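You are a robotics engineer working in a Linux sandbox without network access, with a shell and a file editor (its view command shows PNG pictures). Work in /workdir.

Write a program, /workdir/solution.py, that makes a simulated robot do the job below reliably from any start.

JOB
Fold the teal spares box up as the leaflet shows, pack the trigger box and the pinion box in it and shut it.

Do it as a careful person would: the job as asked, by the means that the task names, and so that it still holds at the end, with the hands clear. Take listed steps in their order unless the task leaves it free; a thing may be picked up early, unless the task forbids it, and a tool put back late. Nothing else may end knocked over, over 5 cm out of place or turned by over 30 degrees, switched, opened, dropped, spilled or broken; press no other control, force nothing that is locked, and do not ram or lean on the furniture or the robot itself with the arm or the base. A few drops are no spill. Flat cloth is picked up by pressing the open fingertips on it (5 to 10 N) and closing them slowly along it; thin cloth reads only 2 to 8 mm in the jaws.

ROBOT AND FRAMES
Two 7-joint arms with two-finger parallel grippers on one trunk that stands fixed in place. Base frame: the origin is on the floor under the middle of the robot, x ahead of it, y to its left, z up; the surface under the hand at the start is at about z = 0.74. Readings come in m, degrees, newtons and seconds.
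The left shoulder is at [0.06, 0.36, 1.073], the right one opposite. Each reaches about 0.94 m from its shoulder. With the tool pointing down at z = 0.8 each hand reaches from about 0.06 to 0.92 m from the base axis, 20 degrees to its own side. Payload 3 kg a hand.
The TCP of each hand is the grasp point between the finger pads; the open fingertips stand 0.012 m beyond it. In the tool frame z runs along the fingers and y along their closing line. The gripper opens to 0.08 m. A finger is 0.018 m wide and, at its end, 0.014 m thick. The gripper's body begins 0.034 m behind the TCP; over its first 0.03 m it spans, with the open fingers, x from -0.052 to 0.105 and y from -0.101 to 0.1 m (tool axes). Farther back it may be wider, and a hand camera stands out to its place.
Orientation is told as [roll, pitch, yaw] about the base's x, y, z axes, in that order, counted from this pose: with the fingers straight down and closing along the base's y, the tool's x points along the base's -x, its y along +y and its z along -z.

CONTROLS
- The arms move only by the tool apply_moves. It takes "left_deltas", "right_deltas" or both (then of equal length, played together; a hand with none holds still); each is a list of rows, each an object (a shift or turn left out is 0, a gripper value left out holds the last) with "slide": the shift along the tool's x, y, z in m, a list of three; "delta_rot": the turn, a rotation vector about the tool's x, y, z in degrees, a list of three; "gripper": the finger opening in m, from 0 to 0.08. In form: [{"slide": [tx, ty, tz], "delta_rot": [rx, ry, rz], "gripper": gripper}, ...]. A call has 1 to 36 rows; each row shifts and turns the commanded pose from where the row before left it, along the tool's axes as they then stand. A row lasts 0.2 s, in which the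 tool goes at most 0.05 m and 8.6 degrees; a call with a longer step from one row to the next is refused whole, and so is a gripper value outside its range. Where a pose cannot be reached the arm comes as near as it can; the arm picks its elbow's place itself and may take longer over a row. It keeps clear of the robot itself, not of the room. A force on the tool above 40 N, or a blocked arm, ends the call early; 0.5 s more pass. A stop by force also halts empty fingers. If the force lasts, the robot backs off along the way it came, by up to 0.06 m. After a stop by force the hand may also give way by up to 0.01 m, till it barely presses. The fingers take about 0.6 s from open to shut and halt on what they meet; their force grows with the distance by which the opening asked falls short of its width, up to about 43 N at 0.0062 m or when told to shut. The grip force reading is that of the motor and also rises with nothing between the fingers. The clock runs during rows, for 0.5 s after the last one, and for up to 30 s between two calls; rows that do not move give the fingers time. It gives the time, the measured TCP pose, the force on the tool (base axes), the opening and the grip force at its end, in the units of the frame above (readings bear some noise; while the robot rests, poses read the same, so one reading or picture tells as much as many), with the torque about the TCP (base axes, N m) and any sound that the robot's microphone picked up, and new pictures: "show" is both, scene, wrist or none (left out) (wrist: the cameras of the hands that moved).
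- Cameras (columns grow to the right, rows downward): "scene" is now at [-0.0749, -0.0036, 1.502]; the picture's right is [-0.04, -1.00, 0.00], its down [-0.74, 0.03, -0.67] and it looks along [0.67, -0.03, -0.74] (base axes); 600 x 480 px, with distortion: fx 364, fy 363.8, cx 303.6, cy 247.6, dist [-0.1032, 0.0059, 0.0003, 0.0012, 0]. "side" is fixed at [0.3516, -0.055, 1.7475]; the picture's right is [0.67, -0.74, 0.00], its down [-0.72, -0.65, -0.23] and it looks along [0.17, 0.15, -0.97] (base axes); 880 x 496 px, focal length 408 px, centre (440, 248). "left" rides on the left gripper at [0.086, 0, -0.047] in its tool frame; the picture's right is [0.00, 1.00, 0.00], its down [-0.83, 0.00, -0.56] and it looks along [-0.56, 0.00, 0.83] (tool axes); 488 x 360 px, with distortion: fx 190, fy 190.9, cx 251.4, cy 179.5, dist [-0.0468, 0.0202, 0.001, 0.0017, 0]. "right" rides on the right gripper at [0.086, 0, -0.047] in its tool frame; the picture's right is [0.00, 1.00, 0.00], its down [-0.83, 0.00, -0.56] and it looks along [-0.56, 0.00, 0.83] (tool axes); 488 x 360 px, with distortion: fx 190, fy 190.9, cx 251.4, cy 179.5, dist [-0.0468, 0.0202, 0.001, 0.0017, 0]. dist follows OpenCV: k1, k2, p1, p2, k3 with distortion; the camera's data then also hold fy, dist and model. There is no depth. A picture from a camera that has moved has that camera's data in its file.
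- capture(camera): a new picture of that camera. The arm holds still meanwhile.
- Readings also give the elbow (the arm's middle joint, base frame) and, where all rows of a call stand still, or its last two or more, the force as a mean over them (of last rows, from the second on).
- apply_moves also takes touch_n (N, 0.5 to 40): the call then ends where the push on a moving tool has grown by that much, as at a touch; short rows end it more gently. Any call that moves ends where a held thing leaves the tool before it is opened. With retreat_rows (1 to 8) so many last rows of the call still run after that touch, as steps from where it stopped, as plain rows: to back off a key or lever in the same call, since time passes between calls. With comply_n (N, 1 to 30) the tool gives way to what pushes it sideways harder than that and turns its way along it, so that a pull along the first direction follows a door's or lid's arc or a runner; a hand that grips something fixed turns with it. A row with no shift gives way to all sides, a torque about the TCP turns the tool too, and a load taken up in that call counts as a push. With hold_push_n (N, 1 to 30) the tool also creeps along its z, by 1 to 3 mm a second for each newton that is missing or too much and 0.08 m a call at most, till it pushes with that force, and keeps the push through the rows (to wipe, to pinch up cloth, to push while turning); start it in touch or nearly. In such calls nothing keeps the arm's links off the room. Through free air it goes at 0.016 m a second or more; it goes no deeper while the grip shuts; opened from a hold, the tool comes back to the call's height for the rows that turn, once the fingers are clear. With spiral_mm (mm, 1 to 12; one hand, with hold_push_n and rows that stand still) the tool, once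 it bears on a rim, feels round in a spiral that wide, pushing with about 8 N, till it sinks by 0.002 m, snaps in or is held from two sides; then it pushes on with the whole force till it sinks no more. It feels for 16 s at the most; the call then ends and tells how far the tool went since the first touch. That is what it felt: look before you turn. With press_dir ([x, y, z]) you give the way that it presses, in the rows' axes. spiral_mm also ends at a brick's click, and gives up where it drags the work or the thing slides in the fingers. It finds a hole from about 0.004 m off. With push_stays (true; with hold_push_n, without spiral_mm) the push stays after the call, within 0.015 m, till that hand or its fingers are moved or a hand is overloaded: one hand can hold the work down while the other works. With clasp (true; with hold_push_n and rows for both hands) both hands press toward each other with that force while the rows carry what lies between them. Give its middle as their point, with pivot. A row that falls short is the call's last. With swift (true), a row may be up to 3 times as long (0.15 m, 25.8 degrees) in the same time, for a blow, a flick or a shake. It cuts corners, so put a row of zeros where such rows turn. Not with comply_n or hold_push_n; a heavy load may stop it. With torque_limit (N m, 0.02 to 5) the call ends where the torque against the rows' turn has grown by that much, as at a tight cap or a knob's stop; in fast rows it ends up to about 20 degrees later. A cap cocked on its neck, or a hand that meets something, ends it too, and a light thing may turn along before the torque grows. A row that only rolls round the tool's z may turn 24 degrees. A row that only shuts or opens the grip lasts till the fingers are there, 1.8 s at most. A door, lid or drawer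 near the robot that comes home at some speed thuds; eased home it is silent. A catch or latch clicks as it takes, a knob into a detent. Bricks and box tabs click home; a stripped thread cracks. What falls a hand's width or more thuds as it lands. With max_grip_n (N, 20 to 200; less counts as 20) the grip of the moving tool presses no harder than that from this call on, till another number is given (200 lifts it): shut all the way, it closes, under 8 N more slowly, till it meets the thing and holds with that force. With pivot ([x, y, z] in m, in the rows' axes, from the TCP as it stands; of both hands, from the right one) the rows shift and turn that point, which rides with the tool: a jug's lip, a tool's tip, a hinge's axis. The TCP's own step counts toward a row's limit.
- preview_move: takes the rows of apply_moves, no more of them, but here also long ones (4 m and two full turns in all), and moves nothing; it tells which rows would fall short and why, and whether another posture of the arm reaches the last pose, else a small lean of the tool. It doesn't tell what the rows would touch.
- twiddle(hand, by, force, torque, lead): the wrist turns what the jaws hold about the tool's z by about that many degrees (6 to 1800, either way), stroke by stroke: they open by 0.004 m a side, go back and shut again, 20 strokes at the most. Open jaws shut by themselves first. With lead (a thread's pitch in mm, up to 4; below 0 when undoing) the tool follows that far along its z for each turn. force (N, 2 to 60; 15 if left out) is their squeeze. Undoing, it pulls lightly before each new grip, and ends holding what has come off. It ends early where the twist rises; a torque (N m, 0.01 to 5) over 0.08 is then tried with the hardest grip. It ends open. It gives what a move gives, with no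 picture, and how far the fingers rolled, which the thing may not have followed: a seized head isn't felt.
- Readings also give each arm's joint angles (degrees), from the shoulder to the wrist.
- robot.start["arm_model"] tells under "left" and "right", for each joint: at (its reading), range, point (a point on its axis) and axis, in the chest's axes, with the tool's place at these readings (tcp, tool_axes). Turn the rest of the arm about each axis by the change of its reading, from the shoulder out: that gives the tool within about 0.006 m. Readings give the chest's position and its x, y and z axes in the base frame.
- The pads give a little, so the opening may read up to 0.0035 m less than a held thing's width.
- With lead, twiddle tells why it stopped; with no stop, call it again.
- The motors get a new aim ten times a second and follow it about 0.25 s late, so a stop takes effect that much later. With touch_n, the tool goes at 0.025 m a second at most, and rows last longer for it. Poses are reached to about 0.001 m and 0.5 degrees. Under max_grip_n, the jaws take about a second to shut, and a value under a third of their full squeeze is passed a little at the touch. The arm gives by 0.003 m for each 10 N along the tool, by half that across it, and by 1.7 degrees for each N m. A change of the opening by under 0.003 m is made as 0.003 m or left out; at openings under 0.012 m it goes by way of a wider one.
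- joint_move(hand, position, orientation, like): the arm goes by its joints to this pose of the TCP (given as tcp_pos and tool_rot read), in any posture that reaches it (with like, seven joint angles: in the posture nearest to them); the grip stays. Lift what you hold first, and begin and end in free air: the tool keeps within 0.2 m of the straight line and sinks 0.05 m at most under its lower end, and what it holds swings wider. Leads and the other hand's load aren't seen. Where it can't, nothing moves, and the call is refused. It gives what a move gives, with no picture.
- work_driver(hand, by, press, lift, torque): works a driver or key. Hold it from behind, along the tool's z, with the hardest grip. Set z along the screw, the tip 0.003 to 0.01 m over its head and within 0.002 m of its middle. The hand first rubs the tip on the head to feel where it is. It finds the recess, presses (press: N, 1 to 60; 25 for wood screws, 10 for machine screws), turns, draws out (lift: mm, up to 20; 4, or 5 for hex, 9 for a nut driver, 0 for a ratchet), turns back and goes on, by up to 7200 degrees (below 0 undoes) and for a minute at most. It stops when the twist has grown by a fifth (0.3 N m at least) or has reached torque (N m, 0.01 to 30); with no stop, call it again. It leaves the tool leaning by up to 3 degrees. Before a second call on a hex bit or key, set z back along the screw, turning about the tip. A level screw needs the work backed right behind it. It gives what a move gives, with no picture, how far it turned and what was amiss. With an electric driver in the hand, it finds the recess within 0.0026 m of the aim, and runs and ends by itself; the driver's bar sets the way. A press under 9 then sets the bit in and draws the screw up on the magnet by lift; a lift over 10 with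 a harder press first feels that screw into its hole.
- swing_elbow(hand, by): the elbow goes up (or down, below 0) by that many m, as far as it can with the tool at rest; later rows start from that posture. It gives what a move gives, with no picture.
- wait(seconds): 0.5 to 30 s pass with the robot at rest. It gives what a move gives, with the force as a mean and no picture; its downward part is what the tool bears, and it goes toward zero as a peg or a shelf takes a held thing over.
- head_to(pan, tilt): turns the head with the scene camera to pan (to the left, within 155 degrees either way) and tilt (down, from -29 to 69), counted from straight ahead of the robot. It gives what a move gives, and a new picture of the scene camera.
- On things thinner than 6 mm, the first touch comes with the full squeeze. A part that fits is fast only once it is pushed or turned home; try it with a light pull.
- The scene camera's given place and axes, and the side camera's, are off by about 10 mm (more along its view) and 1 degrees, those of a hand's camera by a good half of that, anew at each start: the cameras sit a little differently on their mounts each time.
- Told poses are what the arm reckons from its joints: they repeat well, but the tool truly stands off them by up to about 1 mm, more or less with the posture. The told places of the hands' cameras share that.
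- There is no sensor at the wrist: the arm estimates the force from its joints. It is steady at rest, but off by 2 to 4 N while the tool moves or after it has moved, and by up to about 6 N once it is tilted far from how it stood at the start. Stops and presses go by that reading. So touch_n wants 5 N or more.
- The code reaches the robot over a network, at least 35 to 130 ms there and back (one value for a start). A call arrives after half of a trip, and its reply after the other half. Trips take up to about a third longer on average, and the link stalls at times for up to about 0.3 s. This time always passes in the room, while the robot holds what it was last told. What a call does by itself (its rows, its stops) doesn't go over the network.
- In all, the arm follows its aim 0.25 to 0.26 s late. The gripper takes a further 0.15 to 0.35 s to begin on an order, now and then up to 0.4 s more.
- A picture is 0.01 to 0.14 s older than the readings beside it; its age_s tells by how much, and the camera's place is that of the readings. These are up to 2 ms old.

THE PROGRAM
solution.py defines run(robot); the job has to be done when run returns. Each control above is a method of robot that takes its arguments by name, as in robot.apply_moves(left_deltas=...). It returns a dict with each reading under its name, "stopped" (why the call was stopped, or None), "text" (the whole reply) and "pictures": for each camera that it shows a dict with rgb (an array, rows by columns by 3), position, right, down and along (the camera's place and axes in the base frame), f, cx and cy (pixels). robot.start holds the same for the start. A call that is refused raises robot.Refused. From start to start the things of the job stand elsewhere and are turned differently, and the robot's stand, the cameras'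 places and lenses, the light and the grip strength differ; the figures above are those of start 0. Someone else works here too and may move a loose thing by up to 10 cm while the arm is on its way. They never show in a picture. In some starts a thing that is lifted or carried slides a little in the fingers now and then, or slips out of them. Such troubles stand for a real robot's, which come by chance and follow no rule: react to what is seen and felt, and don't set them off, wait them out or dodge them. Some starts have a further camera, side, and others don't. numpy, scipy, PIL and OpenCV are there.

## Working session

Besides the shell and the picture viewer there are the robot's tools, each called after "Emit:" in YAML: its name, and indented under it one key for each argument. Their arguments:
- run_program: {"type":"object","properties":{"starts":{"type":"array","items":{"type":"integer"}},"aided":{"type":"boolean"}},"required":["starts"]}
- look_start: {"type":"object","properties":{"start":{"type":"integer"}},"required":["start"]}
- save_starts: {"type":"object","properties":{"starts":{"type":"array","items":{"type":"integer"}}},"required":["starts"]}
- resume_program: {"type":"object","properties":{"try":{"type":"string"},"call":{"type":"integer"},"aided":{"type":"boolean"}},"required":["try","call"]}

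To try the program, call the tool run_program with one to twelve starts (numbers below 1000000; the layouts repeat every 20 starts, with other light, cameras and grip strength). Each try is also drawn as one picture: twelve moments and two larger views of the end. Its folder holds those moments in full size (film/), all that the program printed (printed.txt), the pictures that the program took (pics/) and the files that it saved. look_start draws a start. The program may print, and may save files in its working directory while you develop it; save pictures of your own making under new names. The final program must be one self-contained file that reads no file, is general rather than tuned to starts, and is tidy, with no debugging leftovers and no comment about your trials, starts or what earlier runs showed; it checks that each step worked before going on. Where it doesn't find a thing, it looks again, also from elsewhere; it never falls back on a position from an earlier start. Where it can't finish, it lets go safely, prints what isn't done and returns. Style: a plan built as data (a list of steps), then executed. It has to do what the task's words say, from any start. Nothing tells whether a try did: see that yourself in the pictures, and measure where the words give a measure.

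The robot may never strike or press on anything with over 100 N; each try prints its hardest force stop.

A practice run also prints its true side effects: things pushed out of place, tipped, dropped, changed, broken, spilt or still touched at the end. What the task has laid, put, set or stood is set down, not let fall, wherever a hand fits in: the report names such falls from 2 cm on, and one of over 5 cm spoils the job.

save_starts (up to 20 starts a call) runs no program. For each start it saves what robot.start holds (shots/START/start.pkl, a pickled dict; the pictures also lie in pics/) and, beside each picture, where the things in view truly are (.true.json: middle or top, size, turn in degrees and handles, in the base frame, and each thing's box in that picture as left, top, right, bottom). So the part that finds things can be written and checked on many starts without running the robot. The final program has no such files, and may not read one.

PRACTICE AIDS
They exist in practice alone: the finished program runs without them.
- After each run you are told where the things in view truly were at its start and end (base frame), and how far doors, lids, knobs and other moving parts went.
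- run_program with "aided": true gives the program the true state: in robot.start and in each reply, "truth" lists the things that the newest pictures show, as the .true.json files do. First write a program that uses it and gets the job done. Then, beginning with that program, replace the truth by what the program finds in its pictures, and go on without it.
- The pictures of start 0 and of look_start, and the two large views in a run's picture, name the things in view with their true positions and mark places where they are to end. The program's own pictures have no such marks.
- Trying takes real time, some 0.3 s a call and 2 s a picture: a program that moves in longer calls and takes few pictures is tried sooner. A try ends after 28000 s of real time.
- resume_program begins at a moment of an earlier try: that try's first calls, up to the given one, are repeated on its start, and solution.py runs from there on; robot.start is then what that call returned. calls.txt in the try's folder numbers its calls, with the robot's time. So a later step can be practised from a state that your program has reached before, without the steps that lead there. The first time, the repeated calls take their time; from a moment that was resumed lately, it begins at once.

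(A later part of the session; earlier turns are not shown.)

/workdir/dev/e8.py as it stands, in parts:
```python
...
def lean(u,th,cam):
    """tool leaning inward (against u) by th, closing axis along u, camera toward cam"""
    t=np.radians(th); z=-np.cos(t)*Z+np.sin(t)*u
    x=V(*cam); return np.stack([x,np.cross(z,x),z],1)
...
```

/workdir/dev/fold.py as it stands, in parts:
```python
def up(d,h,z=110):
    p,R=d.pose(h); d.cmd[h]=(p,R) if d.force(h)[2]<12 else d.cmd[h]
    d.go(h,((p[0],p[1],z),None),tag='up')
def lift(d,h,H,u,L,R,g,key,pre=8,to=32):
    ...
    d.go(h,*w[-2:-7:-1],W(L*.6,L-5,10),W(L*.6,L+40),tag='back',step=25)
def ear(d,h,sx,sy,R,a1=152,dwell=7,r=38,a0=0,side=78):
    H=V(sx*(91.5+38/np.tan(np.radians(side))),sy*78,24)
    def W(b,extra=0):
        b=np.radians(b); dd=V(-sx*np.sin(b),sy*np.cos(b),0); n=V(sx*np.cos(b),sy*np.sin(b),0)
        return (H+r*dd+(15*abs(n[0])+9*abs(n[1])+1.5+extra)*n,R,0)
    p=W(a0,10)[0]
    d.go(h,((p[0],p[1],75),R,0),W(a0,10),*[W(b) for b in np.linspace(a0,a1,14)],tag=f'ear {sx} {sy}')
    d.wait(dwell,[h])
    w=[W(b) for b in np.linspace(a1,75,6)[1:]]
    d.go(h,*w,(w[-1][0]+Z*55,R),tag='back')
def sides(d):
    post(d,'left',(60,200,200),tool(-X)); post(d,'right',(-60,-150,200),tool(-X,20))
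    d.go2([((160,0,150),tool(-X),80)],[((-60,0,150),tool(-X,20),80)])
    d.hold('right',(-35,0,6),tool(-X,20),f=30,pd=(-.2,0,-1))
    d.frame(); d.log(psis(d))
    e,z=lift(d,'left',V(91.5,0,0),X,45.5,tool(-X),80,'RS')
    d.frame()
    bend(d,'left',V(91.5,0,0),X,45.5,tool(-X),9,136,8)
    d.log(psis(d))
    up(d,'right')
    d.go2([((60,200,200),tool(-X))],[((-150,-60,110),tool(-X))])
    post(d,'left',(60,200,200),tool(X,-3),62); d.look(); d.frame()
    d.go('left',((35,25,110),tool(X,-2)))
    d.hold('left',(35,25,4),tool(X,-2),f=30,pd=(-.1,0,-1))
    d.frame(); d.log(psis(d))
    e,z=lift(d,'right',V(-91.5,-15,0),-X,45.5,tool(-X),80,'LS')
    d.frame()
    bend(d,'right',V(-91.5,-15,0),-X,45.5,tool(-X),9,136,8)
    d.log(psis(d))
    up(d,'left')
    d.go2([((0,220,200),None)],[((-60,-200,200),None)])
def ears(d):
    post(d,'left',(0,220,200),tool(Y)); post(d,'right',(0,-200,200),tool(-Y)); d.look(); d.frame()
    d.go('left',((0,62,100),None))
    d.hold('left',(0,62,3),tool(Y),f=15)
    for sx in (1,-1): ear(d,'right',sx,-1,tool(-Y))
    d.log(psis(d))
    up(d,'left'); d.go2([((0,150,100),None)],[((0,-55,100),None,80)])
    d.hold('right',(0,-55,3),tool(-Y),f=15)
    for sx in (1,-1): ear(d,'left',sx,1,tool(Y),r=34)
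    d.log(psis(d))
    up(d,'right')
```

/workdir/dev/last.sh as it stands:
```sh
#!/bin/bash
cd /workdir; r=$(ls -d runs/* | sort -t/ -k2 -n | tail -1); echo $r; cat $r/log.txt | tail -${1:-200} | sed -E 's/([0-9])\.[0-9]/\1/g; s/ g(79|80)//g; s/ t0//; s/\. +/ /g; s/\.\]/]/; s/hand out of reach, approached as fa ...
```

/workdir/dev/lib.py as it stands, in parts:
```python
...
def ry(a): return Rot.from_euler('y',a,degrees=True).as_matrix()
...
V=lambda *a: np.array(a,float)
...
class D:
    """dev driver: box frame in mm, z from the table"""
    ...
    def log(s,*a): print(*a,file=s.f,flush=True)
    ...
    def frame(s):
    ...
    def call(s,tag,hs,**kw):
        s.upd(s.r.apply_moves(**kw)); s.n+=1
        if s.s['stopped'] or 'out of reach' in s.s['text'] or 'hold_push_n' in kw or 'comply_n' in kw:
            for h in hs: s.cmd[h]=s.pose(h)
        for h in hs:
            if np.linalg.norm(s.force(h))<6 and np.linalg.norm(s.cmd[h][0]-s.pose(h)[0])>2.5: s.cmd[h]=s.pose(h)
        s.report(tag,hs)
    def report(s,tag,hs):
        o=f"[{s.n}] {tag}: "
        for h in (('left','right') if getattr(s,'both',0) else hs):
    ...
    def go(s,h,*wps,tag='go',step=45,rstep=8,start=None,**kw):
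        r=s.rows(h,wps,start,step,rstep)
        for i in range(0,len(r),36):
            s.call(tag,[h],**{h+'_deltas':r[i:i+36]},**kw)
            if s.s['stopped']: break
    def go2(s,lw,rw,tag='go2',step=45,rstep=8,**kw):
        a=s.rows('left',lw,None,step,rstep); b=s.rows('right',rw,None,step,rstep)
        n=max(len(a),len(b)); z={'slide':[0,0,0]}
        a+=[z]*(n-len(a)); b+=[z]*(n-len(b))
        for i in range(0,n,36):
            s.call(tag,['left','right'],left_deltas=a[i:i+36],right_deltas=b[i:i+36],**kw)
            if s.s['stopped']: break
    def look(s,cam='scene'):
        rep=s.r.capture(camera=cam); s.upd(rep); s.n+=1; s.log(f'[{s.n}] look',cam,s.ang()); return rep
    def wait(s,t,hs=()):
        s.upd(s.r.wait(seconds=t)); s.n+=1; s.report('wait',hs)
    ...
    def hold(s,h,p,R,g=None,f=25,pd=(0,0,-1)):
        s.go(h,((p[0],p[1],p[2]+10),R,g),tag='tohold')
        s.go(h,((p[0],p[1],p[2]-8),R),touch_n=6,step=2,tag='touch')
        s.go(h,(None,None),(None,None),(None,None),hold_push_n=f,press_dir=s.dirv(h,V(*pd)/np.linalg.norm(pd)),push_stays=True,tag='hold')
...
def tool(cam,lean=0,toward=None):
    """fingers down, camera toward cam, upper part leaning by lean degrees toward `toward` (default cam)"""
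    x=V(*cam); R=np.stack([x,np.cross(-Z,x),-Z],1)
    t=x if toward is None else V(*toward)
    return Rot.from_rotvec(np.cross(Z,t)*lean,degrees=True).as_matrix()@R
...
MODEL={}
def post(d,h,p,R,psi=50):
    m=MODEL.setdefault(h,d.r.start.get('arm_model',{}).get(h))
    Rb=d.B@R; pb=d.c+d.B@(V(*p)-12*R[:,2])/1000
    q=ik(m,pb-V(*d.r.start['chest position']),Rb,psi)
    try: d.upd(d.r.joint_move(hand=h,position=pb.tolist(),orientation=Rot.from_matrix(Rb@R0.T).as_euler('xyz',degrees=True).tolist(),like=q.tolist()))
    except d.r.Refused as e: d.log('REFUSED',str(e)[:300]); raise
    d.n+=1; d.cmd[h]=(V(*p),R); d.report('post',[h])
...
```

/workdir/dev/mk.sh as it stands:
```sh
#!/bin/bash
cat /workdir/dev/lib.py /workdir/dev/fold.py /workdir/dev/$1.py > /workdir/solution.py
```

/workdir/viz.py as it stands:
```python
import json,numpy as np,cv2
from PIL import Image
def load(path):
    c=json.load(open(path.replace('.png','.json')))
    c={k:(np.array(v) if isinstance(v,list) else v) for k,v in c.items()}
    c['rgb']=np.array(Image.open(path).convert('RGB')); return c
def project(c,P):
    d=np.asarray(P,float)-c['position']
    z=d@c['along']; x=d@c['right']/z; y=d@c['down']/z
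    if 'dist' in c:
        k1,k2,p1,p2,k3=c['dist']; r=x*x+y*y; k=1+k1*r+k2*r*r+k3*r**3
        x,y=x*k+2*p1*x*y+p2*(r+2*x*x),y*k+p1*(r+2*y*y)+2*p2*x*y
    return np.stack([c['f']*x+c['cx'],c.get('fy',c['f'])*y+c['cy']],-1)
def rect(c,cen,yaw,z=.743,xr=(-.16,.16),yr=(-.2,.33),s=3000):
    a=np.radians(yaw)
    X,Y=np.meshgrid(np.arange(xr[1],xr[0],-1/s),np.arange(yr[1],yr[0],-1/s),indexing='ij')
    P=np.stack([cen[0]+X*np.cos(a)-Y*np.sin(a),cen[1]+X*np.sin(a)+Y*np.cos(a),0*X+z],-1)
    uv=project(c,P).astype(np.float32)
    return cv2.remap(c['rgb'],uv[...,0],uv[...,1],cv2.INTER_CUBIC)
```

```bash
cd /workdir
python - <<'EOF'
s=open('dev/fold.py').read()
a=s.index("def ear("); b=s.index("def sides(")
s=s[:a]+'''def ear(d,h,sx,sy,R,a1=152,dwell=7,r=40,a0=0,side=80):
    def W(b,extra=0):
        k=np.clip((b-40)/50,0,1); t=18*(1-k); z=11+13*k
        H=V(sx*(91.5+(14+24*k)/np.tan(np.radians(side))),sy*78,z)
        b=np.radians(b); dd=V(-sx*np.sin(b),sy*np.cos(b),0); n=V(sx*np.cos(b),sy*np.sin(b),0)
        return (H+r*dd+((14+k)*abs(n[0])+9*abs(n[1])+1.5+extra)*n,ry(sx*t)@R,0)
    p,Q,_=W(a0,12)
    d.go(h,((p[0],p[1],80),R,0),((p[0]+sx*15,p[1],60),Q,0),W(a0,12),*[W(b) for b in np.linspace(a0,45,5)],tag=f'ear {sx} {sy}')
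    d.go(h,*[W(b) for b in np.linspace(55,a1,10)],tag=f'ear {sx} {sy}')
    d.wait(dwell,[h])
    w=[W(b) for b in np.linspace(a1,90,5)[1:]]+[W(90,12)]
    d.go(h,*w,(w[-1][0]+Z*55,R),tag='back')
'''+s[b:]
s=s.replace("f=15","f=20").replace("r=34","r=36")
s=s.replace("""def ears(d):
""","""def ears(d):
    d.look(); d.frame()
""")
open('dev/fold.py','w').write(s)
s=open('dev/lib.py').read()
s=s.replace("""    m=MODEL.setdefault(h,d.r.start.get('arm_model',{}).get(h))
""","""    m=d.r.start['arm_model'][h]
""")
s=s.replace("""        s.report(tag,hs)
    def report""","""        s.report(tag,hs)
        if s.s['stopped'] and 'changed by as much' not in s.s['stopped'] and getattr(s,'strict',1): raise SystemExit
    def report""")
open('dev/lib.py','w').write(s)
EOF
cat > dev/e9.py <<'EOF'
def run(robot):
    d=D(robot); d.both=1
    try:
        ears(d)
        d.go2([((0,220,200),None)],[((0,-200,200),None)])
    except SystemExit: pass
    d.look('side'); d.look()
EOF
dev/mk.sh e9; grep -n "" runs/025*/calls.txt | sed -n 30,36p | cut -c1-120
```

```text
30:30 77.9 s apply_moves
31:31 79.2 s apply_moves
32:32 81.1 s apply_moves
33:33 84.0 s joint_move
34:34 87.1 s joint_move
35:35 87.2 s capture
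36:36 88.9 s apply_moves
```

Emit:
resume_program:
  try: "025_start14"
  call: 32
  aided: true

```text
start 14: the program ran to its end; ended at 167 s after 33 calls; force stops 0; side effects: none; picture: runs/026_start14/film.png
truly, at the start (base frame, m): teal spares box middle [0.518, 0.091, 0.741], turned 9.0 degrees; trigger box middle [0.633, -0.313, 0.754], turned -109.0 degrees; teal spares box inside top [0.518, 0.093, 0.743], turned 9.0 degrees; pinion box middle [0.617, -0.157, 0.756], turned -104.0 degrees; teal spares box back wall middle [0.502, 0.194, 0.741], turned to -0.0 degrees (shut 90.0, open 0.0); teal spares box left side middle [0.406, 0.073, 0.741], turned to 0.0 degrees (shut 90.0, open 0.0); teal spares box left back ear middle [0.389, 0.175, 0.741], turned to 0.0 degrees (shut 90.0, open 0.0); teal spares box right side middle [0.631, 0.109, 0.741], turned to 0.0 degrees (shut 90.0, open 0.0); teal spares box right back ear middle [0.614, 0.212, 0.741], turned to 0.0 degrees (shut 90.0, open 0.0); teal spares box lid middle [0.486, 0.292, 0.741], turned to 0.0 degrees (shut 90.0, open 0.0); teal spares box front wall middle [0.535, -0.012, 0.741], turned to -0.0 degrees (shut 90.0, open 0.0); teal spares box wall top middle [0.539, -0.037, 0.741], turned to -0.0 degrees (shut 90.0, open 0.0); teal spares box left lid wing middle [0.382, 0.278, 0.741], turned to 0.0 degrees (shut 90.0, open 0.0); teal spares box left front ear middle [0.423, -0.033, 0.741], turned to -0.0 degrees (shut 90.0, open 0.0); teal spares box right lid wing middle [0.588, 0.311, 0.741], turned to 0.0 degrees (shut 90.0, open 0.0); teal spares box right front ear middle [0.648, 0.004, 0.741], turned to -0.0 degrees (shut 90.0, open 0.0)
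truly, at the end (base frame, m): teal spares box middle [0.517, 0.092, 0.741], turned 9.0 degrees; trigger box middle [0.633, -0.313, 0.754], turned -109.0 degrees; teal spares box inside top [0.517, 0.094, 0.743], turned 9.0 degrees; pinion box middle [0.617, -0.157, 0.756], turned -104.0 degrees; teal spares box lid middle [0.484, 0.293, 0.742], turned to -0.0 degrees (shut 90.0, open 0.0); teal spares box inner wall middle [0.542, -0.061, 0.742], turned to -0.0 degrees (shut 90.0, open 0.0); teal spares box wall top middle [0.538, -0.036, 0.742], turned to -0.0 degrees (shut 90.0, open 0.0); teal spares box lid flap middle [0.468, 0.386, 0.742], turned to 0.0 degrees (shut 90.0, open 0.0); teal spares box left front ear middle [0.461, 0.003, 0.771], turned to 89.9 degrees (shut 90.0, open 0.0); teal spares box right front ear middle [0.599, 0.026, 0.771], turned to 88.3 degrees (shut 90.0, open 0.0); teal spares box front wall middle [0.534, -0.011, 0.742], turned to 0.0 degrees (shut 90.0, open 0.0); teal spares box left lid wing middle [0.38, 0.278, 0.742], turned to 0.0 degrees (shut 90.0, open 0.0); teal spares box right lid wing middle [0.586, 0.313, 0.742], turned to -0.0 degrees (shut 90.0, open 0.0); teal spares box back wall middle [0.5, 0.195, 0.742], turned to 0.0 degrees (shut 90.0, open 0.0); teal spares box right back ear middle [0.576, 0.182, 0.77], turned to 88.7 degrees (shut 90.0, open 0.0); teal spares box left back ear middle [0.432, 0.157, 0.77], turned to 91.1 degrees (shut 90.0, open 0.0)
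truly, parts that move: teal spares box back wall turns from 90 (shut) to 0 (open) degrees: -0 at the start, -0 to 0.2 on the way, 0 at the end; teal spares box left side turns from 90 (shut) to 0 (open) degrees: 0 at the start, 0 to 134.3 on the way, 74.4 at the end; teal spares box left back ear turns from 90 (shut) to 0 (open) degrees: 0 at the start, -0.3 to 154.3 on the way, 91.1 at the end; teal spares box right side turns from 90 (shut) to 0 (open) degrees: 0 at the start, 0 to 133.1 on the way, 73.9 at the end; teal spares box right back ear turns from 90 (shut) to 0 (open) degrees: 0 at the start, 0 to 151.6 on the way, 88.7 at the end; teal spares box lid turns from 90 (shut) to 0 (open) degrees: 0 at the start, -0.2 to 0 on the way, -0 at the end; teal spares box front wall turns from 90 (shut) to 0 (open) degrees: -0 at the start, -0 to -0 on the way, 0 at the end; teal spares box wall top turns from 90 (shut) to 0 (open) degrees: -0 at the start, -0 to -0 on the way, -0 at the end
```

```bash
cd /workdir && dev/last.sh | grep -vE 'tohold|touch:|go2|post|wait'; ls runs/026*/pics | grep png
```

```text
runs/026_start14
[1] look scene box [0 0 1] y9 
[4] look scene box [0 0 1] y9 
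[5] go: l (0 62 99) F(-2 -0 1) r (-0 -199 200) F(0 0 2) box [0 0 1] y9 LS79 RS78
[8] hold: l (-0 61 3) F(-4 4 20) r (-0 -200 200) F(-0 0 0) box [0 0 1] y9 LS79 RS78
[9] ear 1 -1: l (-0 61 3) F(-4 2 19) r (78 -119 12) F(-1 1 0) g0 box [0 0 1] y9 LS79 RS88 RFE41
[10] ear 1 -1: l (-0 61 3) F(-4 1 19) r (62 -52 23) F(-1 -0 1) g0 box [0 0 1] y9 LS79 RS76 RFE150
[12] back: l (0 61 3) F(-3 2 19) r (58 -101 78) F(-0 0 0) g0 box [0 0 1] y9 LS79 RS74 RFE88
[13] ear -1 -1: l (0 61 3) F(-4 1 21) r (-79 -119 12) F(-2 0 1) g0 box [0 0 1] y9 LS89 RS74 LFE39 RFE88
[14] ear -1 -1: l (0 61 3) F(-3 0 19) r (-62 -52 24) F(-0 -0 2) g0 box [0 0 1] y9 LS76 RS74 LFE153 RFE88
[16] back: l (0 61 3) F(-2 1 19) r (-58 -100 79) F(-2 -1 0) g0 box [ 1 -0 1] y9 LS75 RS74 LFE90 RFE88
[45, 47]
[17] up: l (0 62 102) F(-1 0 1) r (-57 -100 78) F(-1 -0 -0) g0 box [0 0 1] y9 LS75 RS74 LFE90 RFE88
[21] hold: l (-0 148 100) F(-1 0 1) r (0 -56 3) F(-5 -4 19) box [ 1 -0 1] y9 LS75 RS74 LFE90 RFE88
[22] ear 1 1: l (80 114 13) F(-1 0 -0) g0 r (0 -55 3) F(-5 -3 19) box [1 1 1] y9 LS75 RS88 LFE90 RFE88 RBE44
[23] ear 1 1: l (63 54 24) F(-2 0 1) g0 r (0 -55 2) F(-5 -3 20) box [1 1 1] y9 LS75 RS75 LFE90 RFE88 RBE152
[25] back: l (60 99 79) F(-2 0 0) g0 r (0 -55 2) F(-4 -2 19) box [1 1 1] y9 LS75 RS74 LFE90 RFE88 RBE89
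[26] ear -1 1: l (-82 114 13) F(-2 0 2) g0 r (1 -55 2) F(-1 -1 18) box [1 1 1] y9 LS88 RS74 LFE90 RFE88 LBE42 RBE89
[27] ear -1 1: l (-65 54 25) F(-1 0 0) g0 r (1 -55 2) F(-2 -1 20) box [1 1 1] y9 LS76 RS74 LFE90 RFE88 LBE154 RBE89
[29] back: l (-63 100 79) F(-0 0 0) g0 r (1 -55 3) F(-1 -1 19) box [1 1 1] y9 LS74 RS74 LFE90 RFE88 LBE91 RBE89
[37, 49]
[30] up: l (-62 99 79) F(-2 0 1) g0 r (0 -55 101) F(-0 -0 0) box [1 1 1] y9 LS74 RS74 LFE90 RFE88 LBE91 RBE89
[32] look side box [1 1 1] y9 LFE90 RFE88 LBE91 RBE89
[33] look scene box [1 1 1] y9 LFE90 RFE88 LBE91 RBE89
046_scene.png
050_scene.png
088_side.png
089_scene.png
```

```bash
cd /workdir && cat > dev/crop.py <<'EOF'
import sys,glob; sys.path.insert(0,'/workdir')
from viz import *
# crop.py out.png half  file1 file2 ... : crops round the box's true centre
out=sys.argv[1]; T=[]
for f in sys.argv[3:]:
    im=np.array(Image.open(f).convert('RGB')); a=im.astype(int)
    m=((a[...,1]>a[...,0]*1.45)&(a[...,2]>a[...,0]*1.3)&(a[...,1]>40)).astype('uint8')
    n,l,st,c=cv2.connectedComponentsWithStats(cv2.morphologyEx(m,cv2.MORPH_OPEN,np.ones((5,5)))); k=1+np.argmax(st[1:,4])
    x,y,w,h=st[k,:4]; H=int(sys.argv[2]) or int(max(w,h)*.6)
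    cx,cy=x+w//2,y+h//2
    T.append(np.array(Image.fromarray(im).crop((cx-H,cy-H*3//4,cx+H,cy+H*3//4)).resize((640,480),Image.BICUBIC)))
while len(T)%2: T.append(T[0]*0)
Image.fromarray(np.vstack([np.hstack(T[i:i+2]) for i in range(0,len(T),2)])).save(out)
EOF
python dev/crop.py pics/c.png 0 runs/026*/pics/088_side.png runs/026*/pics/089_scene.png
```

```text
(no output)
```

View /workdir/pics/c.png

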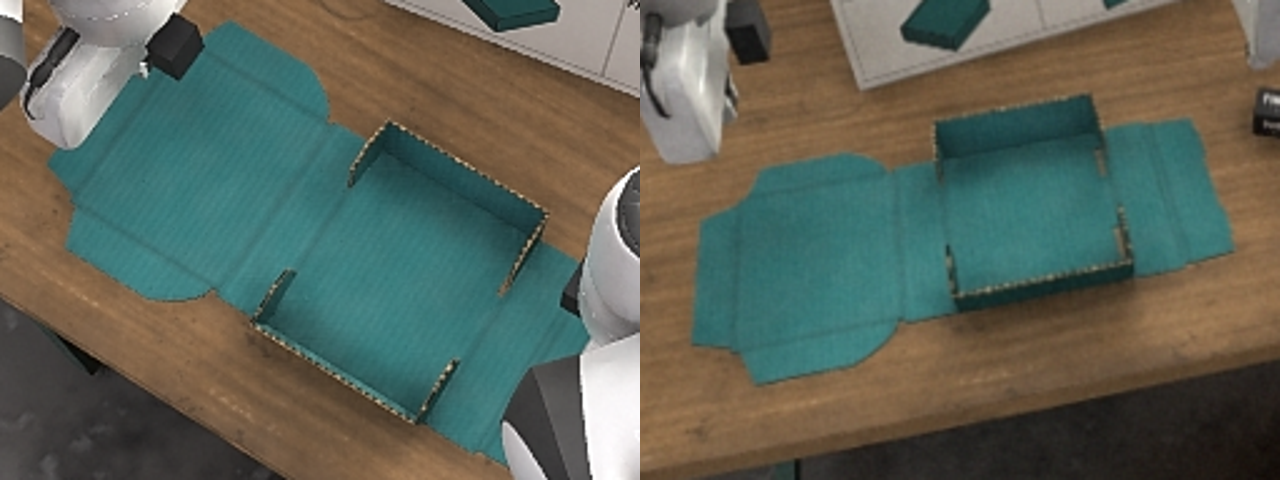

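```bash
cd /workdir
cat >> dev/fold.py <<'EOF'
c_=lambda a: np.cos(np.radians(a)); s_=lambda a: np.sin(np.radians(a))
def front(d):
    d.look(); d.frame()
    d.go2([((0,45,100),tool(Y),80)],[((0,-192,120),tool(-Y),80)])
    d.hold('left',(0,45,3),tool(Y),f=28)
    d.frame()
    H=V(0,-81.5,0); u=-Y; R=tool(-Y); h='right'
    lift(d,h,H,u,96.1,R,80,'FW',pre=5,to=24)
    def W(r,z,t=0):
        Q=Rot.from_rotvec(np.cross(Z,u)*t,degrees=True).as_matrix()
        return (H+u*r+Z*z+Q@u*9,Q@R)
    w=[W(102,1.5)]; a0=6; L=95; e=9
    for b in np.linspace(a0,70,12):
        t=max(0,b-20)*.4
        w.append(W(L*c_(b)-3-e*s_(t),1+L*s_(b)-e*c_(t),t))
    d.go(h,*w[:7],tag='s2a',step=15)
    d.go(h,*w[7:],tag='s2b',step=15)
    w=[W(84*c_(b),1.5+84*s_(b),20) for b in (80,90,100,106)]
    d.go(h,*w,tag='s2c',step=15)
    d.wait(7,[h])
    d.go(h,*w[::-1],W(70,70,20),W(70,130),tag='back')
def roll(d,x=0):
    h='right'
    def W(T,s,w,extra=0,phi=None):
        phi=min(25,(180-T)*.5) if phi is None else phi
        B=V(x,-81.5+6.6*s_(T/2),46.4+6.6*c_(T/2)); dd=V(0,s_(T),c_(T)); n=V(0,-c_(T),s_(T)); e=V(0,c_(phi),s_(phi))
        P=B+s*dd+(1.5+extra+max(0,-14*e@n))*n
        return (P-e*w/2,tool(-X,phi,-Y),w)
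    d.go(h,((x,-190,130),tool(-X,25,-Y),32))
    d.go(h,((x,-170,62),None),tag='down')
    d.go(h,((x,-130,68),None),W(20,24,32),tag='in',step=20)
    d.go(h,W(40,24,32),W(60,22,32),W(75,21,32),W(90,22,32),tag='T90',step=8)
    d.look('side')
    d.go(h,W(105,23,32),W(120,25,32),tag='T120',step=5)
    d.go(h,W(135,28,32),tag='T135',step=5)
    up(d,'left'); d.go('left',((0,200,150),None))
    d.look('side')
    for T,s,w in ((150,30,25),(165,30,17),(180,30,9)):
        d.go(h,W(T,s,w),*[(None,None)]*3,tag=f'T{T}',step=4)
    d.go(h,(None,None,0),(None,None),tag='squeeze'); d.log(d.s['text'][-300:])
    d.wait(3,[h])
    d.go(h,(None,None,40),(None,None),tag='open')
    up(d,h)
EOF
cat > dev/e9.py <<'EOF'
def run(robot):
    d=D(robot); d.both=1
    try:
        front(d); roll(d)
        d.go2([((0,220,200),None)],[((0,-200,200),None)])
    except SystemExit: pass
    d.look('side'); d.look()
EOF
dev/mk.sh e9; tail -3 runs/026*/calls.txt
```

```text
63 166.8 s apply_moves
64 167.0 s capture
65 167.1 s capture
```

Emit:
resume_program:
  try: "026_start14"
  call: 63
  aided: true

```text
start 14: the program ran to its end; ended at 212 s after 25 calls; force stops 1, the hardest at 56 N; side effects: none; picture: runs/027_start14/film.png
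truly, at the start (base frame, m): teal spares box middle [0.518, 0.091, 0.741], turned 9.0 degrees; trigger box middle [0.633, -0.313, 0.754], turned -109.0 degrees; teal spares box inside top [0.518, 0.093, 0.743], turned 9.0 degrees; pinion box middle [0.617, -0.157, 0.756], turned -104.0 degrees; teal spares box back wall middle [0.502, 0.194, 0.741], turned to -0.0 degrees (shut 90.0, open 0.0); teal spares box left side middle [0.406, 0.073, 0.741], turned to 0.0 degrees (shut 90.0, open 0.0); teal spares box left back ear middle [0.389, 0.175, 0.741], turned to 0.0 degrees (shut 90.0, open 0.0); teal spares box right side middle [0.631, 0.109, 0.741], turned to 0.0 degrees (shut 90.0, open 0.0); teal spares box right back ear middle [0.614, 0.212, 0.741], turned to 0.0 degrees (shut 90.0, open 0.0); teal spares box lid middle [0.486, 0.292, 0.741], turned to 0.0 degrees (shut 90.0, open 0.0); teal spares box front wall middle [0.535, -0.012, 0.741], turned to -0.0 degrees (shut 90.0, open 0.0); teal spares box wall top middle [0.539, -0.037, 0.741], turned to -0.0 degrees (shut 90.0, open 0.0); teal spares box left lid wing middle [0.382, 0.278, 0.741], turned to 0.0 degrees (shut 90.0, open 0.0); teal spares box left front ear middle [0.423, -0.033, 0.741], turned to -0.0 degrees (shut 90.0, open 0.0); teal spares box right lid wing middle [0.588, 0.311, 0.741], turned to 0.0 degrees (shut 90.0, open 0.0); teal spares box right front ear middle [0.648, 0.004, 0.741], turned to -0.0 degrees (shut 90.0, open 0.0)
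truly, at the end (base frame, m): teal spares box middle [0.517, 0.092, 0.741], turned 9.0 degrees; trigger box middle [0.633, -0.313, 0.754], turned -109.0 degrees; teal spares box inside top [0.517, 0.094, 0.743], turned 9.0 degrees; pinion box middle [0.617, -0.157, 0.756], turned -104.0 degrees; teal spares box front wall middle [0.534, -0.011, 0.742], turned to 0.0 degrees (shut 90.0, open 0.0); teal spares box back wall middle [0.5, 0.195, 0.742], turned to 0.2 degrees (shut 90.0, open 0.0); teal spares box right front ear middle [0.6, 0.026, 0.771], turned to 88.2 degrees (shut 90.0, open 0.0); teal spares box left front ear middle [0.461, 0.003, 0.771], turned to 89.8 degrees (shut 90.0, open 0.0); teal spares box left back ear middle [0.433, 0.157, 0.77], turned to 91.1 degrees (shut 90.0, open 0.0); teal spares box right back ear middle [0.577, 0.182, 0.77], turned to 88.7 degrees (shut 90.0, open 0.0); teal spares box wall top middle [0.539, -0.036, 0.742], turned to 6.4 degrees (shut 90.0, open 0.0); teal spares box inner wall middle [0.543, -0.061, 0.746], turned to 4.3 degrees (shut 90.0, open 0.0); teal spares box left side middle [0.421, 0.076, 0.763], turned to 74.4 degrees (shut 90.0, open 0.0); teal spares box right side middle [0.614, 0.108, 0.763], turned to 73.9 degrees (shut 90.0, open 0.0); teal spares box lid middle [0.484, 0.293, 0.742], turned to -0.2 degrees (shut 90.0, open 0.0); teal spares box left lid wing middle [0.381, 0.278, 0.742], turned to 0.0 degrees (shut 90.0, open 0.0)
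truly, parts that move: teal spares box back wall turns from 90 (shut) to 0 (open) degrees: -0 at the start, -0 to 0.3 on the way, 0.2 at the end; teal spares box left side turns from 90 (shut) to 0 (open) degrees: 0 at the start, 0 to 89.4 on the way, 74.4 at the end; teal spares box left back ear turns from 90 (shut) to 0 (open) degrees: 0 at the start, -0.3 to 154.3 on the way, 91.1 at the end; teal spares box right side turns from 90 (shut) to 0 (open) degrees: 0 at the start, 0 to 88.2 on the way, 73.9 at the end; teal spares box right back ear turns from 90 (shut) to 0 (open) degrees: 0 at the start, 0 to 151.6 on the way, 88.7 at the end; teal spares box lid turns from 90 (shut) to 0 (open) degrees: 0 at the start, -0.2 to 0 on the way, -0.2 at the end; teal spares box front wall turns from 90 (shut) to 0 (open) degrees: -0 at the start, -0 to 11.3 on the way, 0 at the end; teal spares box wall top turns from 90 (shut) to 0 (open) degrees: -0 at the start, -0.1 to 13 on the way, 6.4 at the end
```

```bash
cd /workdir && dev/last.sh | grep -vE 'tohold|touch:|go2|post' | sed -E 's/[LR]BE[0-9]+ //g'; ls runs/027*/pics | grep png
```

```text
runs/027_start14
[1] look scene box [0 0 1] y9 LFE90 RFE88 RBE89
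[5] hold: l (-0 44 2) F(-6 6 27) r (-0 -191 120) F(-1 0 0) box [0 0 1] y9 LS74 RS74 LFE90 RFE88 RBE89
[6] go: l (-0 43 2) F(-6 6 28) r (-0 -190 6) F(-1 0 2) box [-0 -0 1] y9 LS74 RS74 LFE90 RFE88 RBE89
[7] touch table: l (-0 43 2) F(-5 5 27) r (-0 -190 0) F(0 0 0) box [-0 -0 1] y9 LS74 RS74 LFE90 RFE88 TOUCH
[8] touch edge: l (-0 43 2) F(-5 5 27) r (0 -188 1) F(1 0 -0) box [-0 -0 1] y9 LS74 RS74 LFE90 RFE88 TOUCH
[9] lift: l (-0 43 2) F(-5 5 27) r (0 -178 39) F(-1 -7 1) box [-0 -0 1] y9 LS74 RS74 LFE90 RFE88 FW11 WT13 IW12
[10] back: l (0 43 3) F(-3 2 26) r (0 -193 39) F(-0 0 1) box [-0 -0 1] y9 LS74 RS74 LFE90 RFE88 RBE89
[11] s2a: l (0 44 3) F(-3 4 27) r (1 -163 45) F(-1 1 0) box [-0 -0 1] y9 LS74 RS74 LFE90 RFE88 WT6 IW4
[12] s2b: l (0 44 3) F(-3 4 27) r (1 -116 78) F(-1 1 -0) box [-0 -0 1] y9 LS74 RS74 LFE90 RFE88 WT6 IW4
[13] s2c: l (0 44 3) F(-3 4 27) r (0 -66 78) F(-0 0 0) box [-0 -0 1] y9 LS74 RS74 LFE90 RFE88 WT6 IW4
[14] wait: l (0 43 3) F(-3 4 26) r (1 -66 78) F(-1 0 0) box [-0 -0 1] y9 LS74 RS74 LFE90 RFE88 WT6 IW4
[15] back: l (0 43 3) F(-3 3 26) r (1 -160 129) F(-2 0 2) box [-0 -0 1] y9 LS74 RS74 LFE90 RFE88 WT6 IW4
[16] go: l (0 43 3) F(-3 3 27) r (1 -190 129) F(-3 0 0) g32 box [ 1 -0 1] y9 LS74 RS74 LFE90 RFE88 WT6 IW4
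[17] down: l (0 43 3) F(-3 4 27) r (0 -169 61) F(-2 -1 0) g32 box [ 1 -0 1] y9 LS74 RS74 LFE90 RFE88 WT6 IW4
[18] in: l (0 43 3) F(-3 1 26) r (1 -97 72) F(-1 -1 -0) g32 box [ 1 -0 1] y9 LS74 RS74 LFE90 RFE88 WT6 IW4
[19] T90: l (0 43 3) F(-3 2 26) r (0 -68 45) F(-1 -1 0) g32 box [ 1 -0 1] y9 LS74 RS74 LFE90 RFE88 WT6 IW4
[20] look side box [ 1 -0 1] y9 LS74 RS74 LFE90 RFE88 WT6 IW4
[21] T120: l (0 43 3) F(-3 2 26) r (0 -67 30) F(-1 0 2) g32 box [ 1 -0 1] y9 LS74 RS74 LFE90 RFE88 WT6 IW4
[22] T135: l (0 43 3) F(-3 2 27) r (-0 -69 22) F(0 -0 1) g32 box [ 1 -0 1] y9 LS74 RS74 LFE90 RFE88 WT6 IW4
[23] up: l (-0 52 29) F(-1 0 1) r (1 -61 40) F(0 -0 -0) g32 box [-0 -0 1] y9 LS74 RS74 LFE90 RFE88 WT6 IW4 STOP row 3 (right hand): the force on the tool passed its limit at 56 N (the readings are from after the stop) 
[24] look side box [-0 -0 1] y9 LS74 RS74 LFE90 RFE88 WT6 IW4
[25] look scene box [-0 -0 1] y9 LS74 RS74 LFE90 RFE88 WT6 IW4
089_scene.png
111_side.png
116_side.png
117_scene.png
```

```bash
cd /workdir
python - <<'EOF'
s=open('dev/fold.py').read()
a=s.index("    w=[W(102,1.5)]; a0=6"); b=s.index("    d.wait(7,[h])\n    d.go(h,*w[::-1]")
s=s[:a]+'''    d.go(h,W(102,1.5),W(90,2),W(86,14),W(80,28),tag='s2a',step=15)
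    d.go(h,W(68,45,5),W(52,60,10),tag='s2b',step=15)
    w=[W(30,72,15),W(5,78,20),W(-18,78,20)]
    d.go(h,*w[:2],tag='s2c',step=15); d.go(h,w[2],tag='s2d',step=15)
'''+s[b:]
s=s.replace("(0,45,100)","(0,55,100)").replace("(0,45,3)","(0,55,3)")
s=s.replace("""    up(d,'left'); d.go('left',((0,200,150),None))
""","""    d.go('left',((0,55,12),None),((0,62,14),None),tag='off'); d.go('left',((0,75,30),None),((0,200,150),None))
""")
s=s.replace("""def roll(d,x=0):
""","""def roll(d,x=0):
    if d.a('FW')<30: raise SystemExit
""")
open('dev/fold.py','w').write(s)
EOF
dev/mk.sh e9
```

```text
(no output)
```

Emit:
resume_program:
  try: "026_start14"
  call: 63
  aided: true

```text
start 14: the program ran to its end; ended at 198 s after 18 calls; force stops 0; side effects: spares box is still touched; picture: runs/028_start14/film.png
truly, at the start (base frame, m): teal spares box middle [0.518, 0.091, 0.741], turned 9.0 degrees; trigger box middle [0.633, -0.313, 0.754], turned -109.0 degrees; teal spares box inside top [0.518, 0.093, 0.743], turned 9.0 degrees; pinion box middle [0.617, -0.157, 0.756], turned -104.0 degrees; teal spares box back wall middle [0.502, 0.194, 0.741], turned to -0.0 degrees (shut 90.0, open 0.0); teal spares box left side middle [0.406, 0.073, 0.741], turned to 0.0 degrees (shut 90.0, open 0.0); teal spares box left back ear middle [0.389, 0.175, 0.741], turned to 0.0 degrees (shut 90.0, open 0.0); teal spares box right side middle [0.631, 0.109, 0.741], turned to 0.0 degrees (shut 90.0, open 0.0); teal spares box right back ear middle [0.614, 0.212, 0.741], turned to 0.0 degrees (shut 90.0, open 0.0); teal spares box lid middle [0.486, 0.292, 0.741], turned to 0.0 degrees (shut 90.0, open 0.0); teal spares box front wall middle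 [0.535, -0.012, 0.741], turned to -0.0 degrees (shut 90.0, open 0.0); teal spares box wall top middle [0.539, -0.037, 0.741], turned to -0.0 degrees (shut 90.0, open 0.0); teal spares box left lid wing middle [0.382, 0.278, 0.741], turned to 0.0 degrees (shut 90.0, open 0.0); teal spares box left front ear middle [0.423, -0.033, 0.741], turned to -0.0 degrees (shut 90.0, open 0.0); teal spares box right lid wing middle [0.588, 0.311, 0.741], turned to 0.0 degrees (shut 90.0, open 0.0); teal spares box right front ear middle [0.648, 0.004, 0.741], turned to -0.0 degrees (shut 90.0, open 0.0)
truly, at the end (base frame, m): teal spares box middle [0.518, 0.093, 0.741], turned 9.0 degrees; trigger box middle [0.633, -0.313, 0.754], turned -109.0 degrees; teal spares box inside top [0.518, 0.095, 0.743], turned 9.0 degrees; pinion box middle [0.617, -0.157, 0.756], turned -104.0 degrees; teal spares box back wall middle [0.501, 0.196, 0.741], turned to 0.3 degrees (shut 90.0, open 0.0); teal spares box left back ear middle [0.434, 0.158, 0.77], turned to 91.1 degrees (shut 90.0, open 0.0); teal spares box right back ear middle [0.578, 0.183, 0.77], turned to 88.7 degrees (shut 90.0, open 0.0); teal spares box left side middle [0.422, 0.077, 0.763], turned to 74.4 degrees (shut 90.0, open 0.0); teal spares box right side middle [0.615, 0.109, 0.763], turned to 73.9 degrees (shut 90.0, open 0.0); teal spares box inner wall middle [0.544, -0.059, 0.75], turned to 20.5 degrees (shut 90.0, open 0.0); teal spares box wall top middle [0.54, -0.035, 0.742], turned to -0.2 degrees (shut 90.0, open 0.0); teal spares box lid middle [0.485, 0.294, 0.742], turned to -0.3 degrees (shut 90.0, open 0.0); teal spares box left front ear middle [0.462, 0.004, 0.771], turned to 89.8 degrees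 (shut 90.0, open 0.0); teal spares box front wall middle [0.535, -0.01, 0.742], turned to 0.4 degrees (shut 90.0, open 0.0); teal spares box right front ear middle [0.601, 0.026, 0.771], turned to 88.2 degrees (shut 90.0, open 0.0); teal spares box left lid wing middle [0.382, 0.279, 0.742], turned to 0.0 degrees (shut 90.0, open 0.0)
truly, parts that move: teal spares box back wall turns from 90 (shut) to 0 (open) degrees: -0 at the start, -0 to 0.3 on the way, 0.3 at the end; teal spares box left side turns from 90 (shut) to 0 (open) degrees: 0 at the start, 0 to 74.4 on the way, 74.4 at the end; teal spares box left back ear turns from 90 (shut) to 0 (open) degrees: 0 at the start, 0 to 91.1 on the way, 91.1 at the end; teal spares box right side turns from 90 (shut) to 0 (open) degrees: 0 at the start, 0 to 73.9 on the way, 73.9 at the end; teal spares box right back ear turns from 90 (shut) to 0 (open) degrees: 0 at the start, 0 to 88.7 on the way, 88.7 at the end; teal spares box lid turns from 90 (shut) to 0 (open) degrees: 0 at the start, -0.3 to 0 on the way, -0.3 at the end; teal spares box front wall turns from 90 (shut) to 0 (open) degrees: -0 at the start, -0.1 to 11.2 on the way, 0.4 at the end; teal spares box wall top turns from 90 (shut) to 0 (open) degrees: -0 at the start, -0.2 to 15.2 on the way, -0.2 at the end
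```

```bash
cd /workdir && dev/last.sh | grep -vE 'tohold|touch:|go2|post' | sed -E 's/[LR]BE[0-9]+ ?//g'; ls runs/028*/pics | grep png
```

```text
runs/028_start14
[1] look scene box [0 0 1] y9 LFE90 RFE88 
[5] hold: l (-1 54 2) F(-7 4 28) r (-0 -191 120) F(-2 0 0) box [0 0 1] y9 LS74 RS74 LFE90 RFE88 
[6] go: l (-0 53 2) F(-7 3 28) r (-0 -191 6) F(0 0 1) box [-0 -0 1] y9 LS74 RS74 LFE90 RFE88 
[7] touch table: l (-0 53 2) F(-6 3 27) r (-0 -190 0) F(0 1 0) box [-0 -0 1] y9 LS74 RS74 LFE90 RFE88 TOUCH
[8] touch edge: l (-0 53 2) F(-7 4 28) r (-0 -188 1) F(-0 0 0) box [-0 -0 1] y9 LS74 RS74 LFE90 RFE88 TOUCH
[9] lift: l (-0 53 2) F(-6 4 27) r (0 -179 39) F(-2 -7 0) box [-0 -0 1] y9 LS74 RS74 LFE90 RFE88 FW11 WT13 IW12
[10] back: l (-0 53 2) F(-7 4 29) r (-1 -193 38) F(-2 1 1) box [-0 -0 1] y9 LS74 RS74 LFE90 RFE88 
[11] s2a: l (0 56 2) F(-5 8 27) r (1 -178 28) F(-3 -19 7) box [1 2 1] y10 LS74 RS74 LFE90 RFE88 WT15 IW20
[12] s2b: l (0 55 2) F(-5 7 27) r (0 -142 58) F(-1 0 0) box [1 2 1] y9 LS74 RS74 LFE90 RFE88 IW20
[13] s2c: l (0 55 2) F(-5 7 27) r (0 -95 74) F(-0 0 0) box [1 2 1] y9 LS74 RS74 LFE90 RFE88 IW20
[14] s2d: l (0 55 2) F(-4 5 27) r (0 -72 74) F(-1 1 -0) box [1 2 1] y9 LS74 RS74 LFE90 RFE88 IW20
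[15] wait: l (0 55 2) F(-4 5 27) r (-0 -72 74) F(-0 1 -1) box [1 1 1] y9 LS74 RS74 LFE90 RFE88 IW20
[16] back: l (1 54 2) F(-4 6 28) r (-0 -160 129) F(-0 1 0) box [1 1 1] y9 LS74 RS74 LFE90 RFE88 IW20
[17] look side box [1 1 1] y9 LS74 RS74 LFE90 RFE88 IW20
[18] look scene box [1 1 1] y9 LS74 RS74 LFE90 RFE88 IW20
090_scene.png
109_side.png
110_scene.png
```

```bash
cd /workdir && python - <<'EOF'
s=open('dev/fold.py').read()
a=s.index("    d.go(h,W(102,1.5),W(90,2)"); b=s.index("    w=[W(30,72,15)")
s=s[:a]+'''    d.go(h,W(102,1.2),tag='s2 low',step=15)
    d.go(h,W(93,1.5),W(90,10),W(87,20),W(83,30),tag='s2a',step=15)
    d.go(h,W(76,41,3),W(67,50,6),tag='s2b',step=15)
    d.go(h,W(52,61,10),tag='s2b',step=15)
'''+s[b:]
s=s.replace("W(30,72,15)","W(30,71,15)")
open('dev/fold.py','w').write(s)
EOF
dev/mk.sh e9
```

```text
(no output)
```

Emit:
resume_program:
  try: "026_start14"
  call: 63
  aided: true

```text
start 14: the program ran to its end; ended at 200 s after 20 calls; force stops 0; side effects: spares box is still touched; picture: runs/029_start14/film.png
truly, at the start (base frame, m): teal spares box middle [0.518, 0.091, 0.741], turned 9.0 degrees; trigger box middle [0.633, -0.313, 0.754], turned -109.0 degrees; teal spares box inside top [0.518, 0.093, 0.743], turned 9.0 degrees; pinion box middle [0.617, -0.157, 0.756], turned -104.0 degrees; teal spares box back wall middle [0.502, 0.194, 0.741], turned to -0.0 degrees (shut 90.0, open 0.0); teal spares box left side middle [0.406, 0.073, 0.741], turned to 0.0 degrees (shut 90.0, open 0.0); teal spares box left back ear middle [0.389, 0.175, 0.741], turned to 0.0 degrees (shut 90.0, open 0.0); teal spares box right side middle [0.631, 0.109, 0.741], turned to 0.0 degrees (shut 90.0, open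 0.0); teal spares box right back ear middle [0.614, 0.212, 0.741], turned to 0.0 degrees (shut 90.0, open 0.0); teal spares box lid middle [0.486, 0.292, 0.741], turned to 0.0 degrees (shut 90.0, open 0.0); teal spares box front wall middle [0.535, -0.012, 0.741], turned to -0.0 degrees (shut 90.0, open 0.0); teal spares box wall top middle [0.539, -0.037, 0.741], turned to -0.0 degrees (shut 90.0, open 0.0); teal spares box left lid wing middle [0.382, 0.278, 0.741], turned to 0.0 degrees (shut 90.0, open 0.0); teal spares box left front ear middle [0.423, -0.033, 0.741], turned to -0.0 degrees (shut 90.0, open 0.0); teal spares box right lid wing middle [0.588, 0.311, 0.741], turned to 0.0 degrees (shut 90.0, open 0.0); teal spares box right front ear middle [0.648, 0.004, 0.741], turned to -0.0 degrees (shut 90.0, open 0.0)
truly, at the end (base frame, m): teal spares box middle [0.518, 0.092, 0.741], turned 9.0 degrees; trigger box middle [0.633, -0.313, 0.754], turned -109.0 degrees; teal spares box inside top [0.518, 0.094, 0.743], turned 9.0 degrees; pinion box middle [0.617, -0.157, 0.756], turned -104.0 degrees; teal spares box back wall middle [0.501, 0.195, 0.741], turned to 0.3 degrees (shut 90.0, open 0.0); teal spares box left back ear middle [0.433, 0.157, 0.77], turned to 91.1 degrees (shut 90.0, open 0.0); teal spares box right back ear middle [0.577, 0.182, 0.77], turned to 88.7 degrees (shut 90.0, open 0.0); teal spares box left side middle [0.422, 0.076, 0.763], turned to 74.4 degrees (shut 90.0, open 0.0); teal spares box right side middle [0.614, 0.108, 0.763], turned to 73.9 degrees (shut 90.0, open 0.0); teal spares box inner wall middle [0.543, -0.06, 0.749], turned to 6.4 degrees (shut 90.0, open 0.0); teal spares box wall top middle [0.539,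 -0.036, 0.742], turned to 9.5 degrees (shut 90.0, open 0.0); teal spares box lid middle [0.485, 0.293, 0.742], turned to -0.3 degrees (shut 90.0, open 0.0); teal spares box left front ear middle [0.462, 0.004, 0.771], turned to 89.8 degrees (shut 90.0, open 0.0); teal spares box front wall middle [0.535, -0.011, 0.742], turned to 0.3 degrees (shut 90.0, open 0.0); teal spares box right front ear middle [0.6, 0.026, 0.771], turned to 88.2 degrees (shut 90.0, open 0.0); teal spares box left lid wing middle [0.381, 0.279, 0.742], turned to 0.0 degrees (shut 90.0, open 0.0)
truly, parts that move: teal spares box back wall turns from 90 (shut) to 0 (open) degrees: -0 at the start, -0 to 0.3 on the way, 0.3 at the end; teal spares box left side turns from 90 (shut) to 0 (open) degrees: 0 at the start, 0 to 74.4 on the way, 74.4 at the end; teal spares box left back ear turns from 90 (shut) to 0 (open) degrees: 0 at the start, 0 to 91.1 on the way, 91.1 at the end; teal spares box right side turns from 90 (shut) to 0 (open) degrees: 0 at the start, 0 to 73.9 on the way, 73.9 at the end; teal spares box right back ear turns from 90 (shut) to 0 (open) degrees: 0 at the start, 0 to 88.7 on the way, 88.7 at the end; teal spares box lid turns from 90 (shut) to 0 (open) degrees: 0 at the start, -0.3 to 0 on the way, -0.3 at the end; teal spares box front wall turns from 90 (shut) to 0 (open) degrees: -0 at the start, -0 to 11.2 on the way, 0.3 at the end; teal spares box wall top turns from 90 (shut) to 0 (open) degrees: -0 at the start, -0.1 to 18.1 on the way, 9.5 at the end
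```

```bash
cd /workdir && dev/last.sh 200 300| grep -vE 'tohold|touch|go2|post' | sed -E 's/[LR]BE[0-9]+ ?//g; s/ l \([^)]*\) F\([^)]*\)//'; ls runs/029*/pics | grep png
```

```text
runs/029_start14
[1] look scene box [0 0 1] y9 LFE90 RFE88 
[5] hold: r (-0 -191 120) F(-2 0 0) box [0 0 1] y9 LS74 RS74 LFE90 RFE88 
[6] go: r (-0 -191 6) F(0 0 1) box [-0 -0 1] y9 LS74 RS74 LFE90 RFE88 
[9] lift: r (0 -179 39) F(-2 -7 0) box [-0 -0 1] y9 LS74 RS74 LFE90 RFE88 FW11 WT13 IW12
[10] back: r (-1 -193 38) F(-2 1 1) box [-0 -0 1] y9 LS74 RS74 LFE90 RFE88 
[11] s2 low: r (0 -192 0) F(-1 -0 1) box [-0 -0 1] y9 LS74 RS74 LFE90 RFE88 
[12] s2a: r (0 -179 30) F(-4 -12 3) box [1 1 1] y9 LS74 RS74 LFE90 RFE88 WT18 IW18
[13] s2b: r (-0 -157 48) F(-1 0 -0) box [1 1 1] y9 LS74 RS74 LFE90 RFE88 WT10 IW6
[14] s2b: r (-0 -142 59) F(-1 1 0) box [1 1 1] y9 LS74 RS74 LFE90 RFE88 WT10 IW6
[15] s2c: r (-0 -94 75) F(-1 -0 0) box [1 1 1] y9 LS74 RS74 LFE90 RFE88 WT10 IW6
[16] s2d: r (-0 -72 74) F(-0 0 -0) box [ 1 -0 1] y9 LS74 RS74 LFE90 RFE88 WT10 IW6
[17] wait: r (-0 -72 75) F(-0 0 -0) box [ 1 -0 1] y9 LS74 RS74 LFE90 RFE88 WT10 IW6
[18] back: r (-0 -161 129) F(-1 -0 -0) box [ 1 -0 1] y9 LS74 RS74 LFE90 RFE88 WT10 IW6
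[19] look side box [ 1 -0 1] y9 LS74 RS74 LFE90 RFE88 WT10 IW6
[20] look scene box [ 1 -0 1] y9 LS74 RS74 LFE90 RFE88 WT10 IW6
090_scene.png
111_side.png
112_scene.png
```

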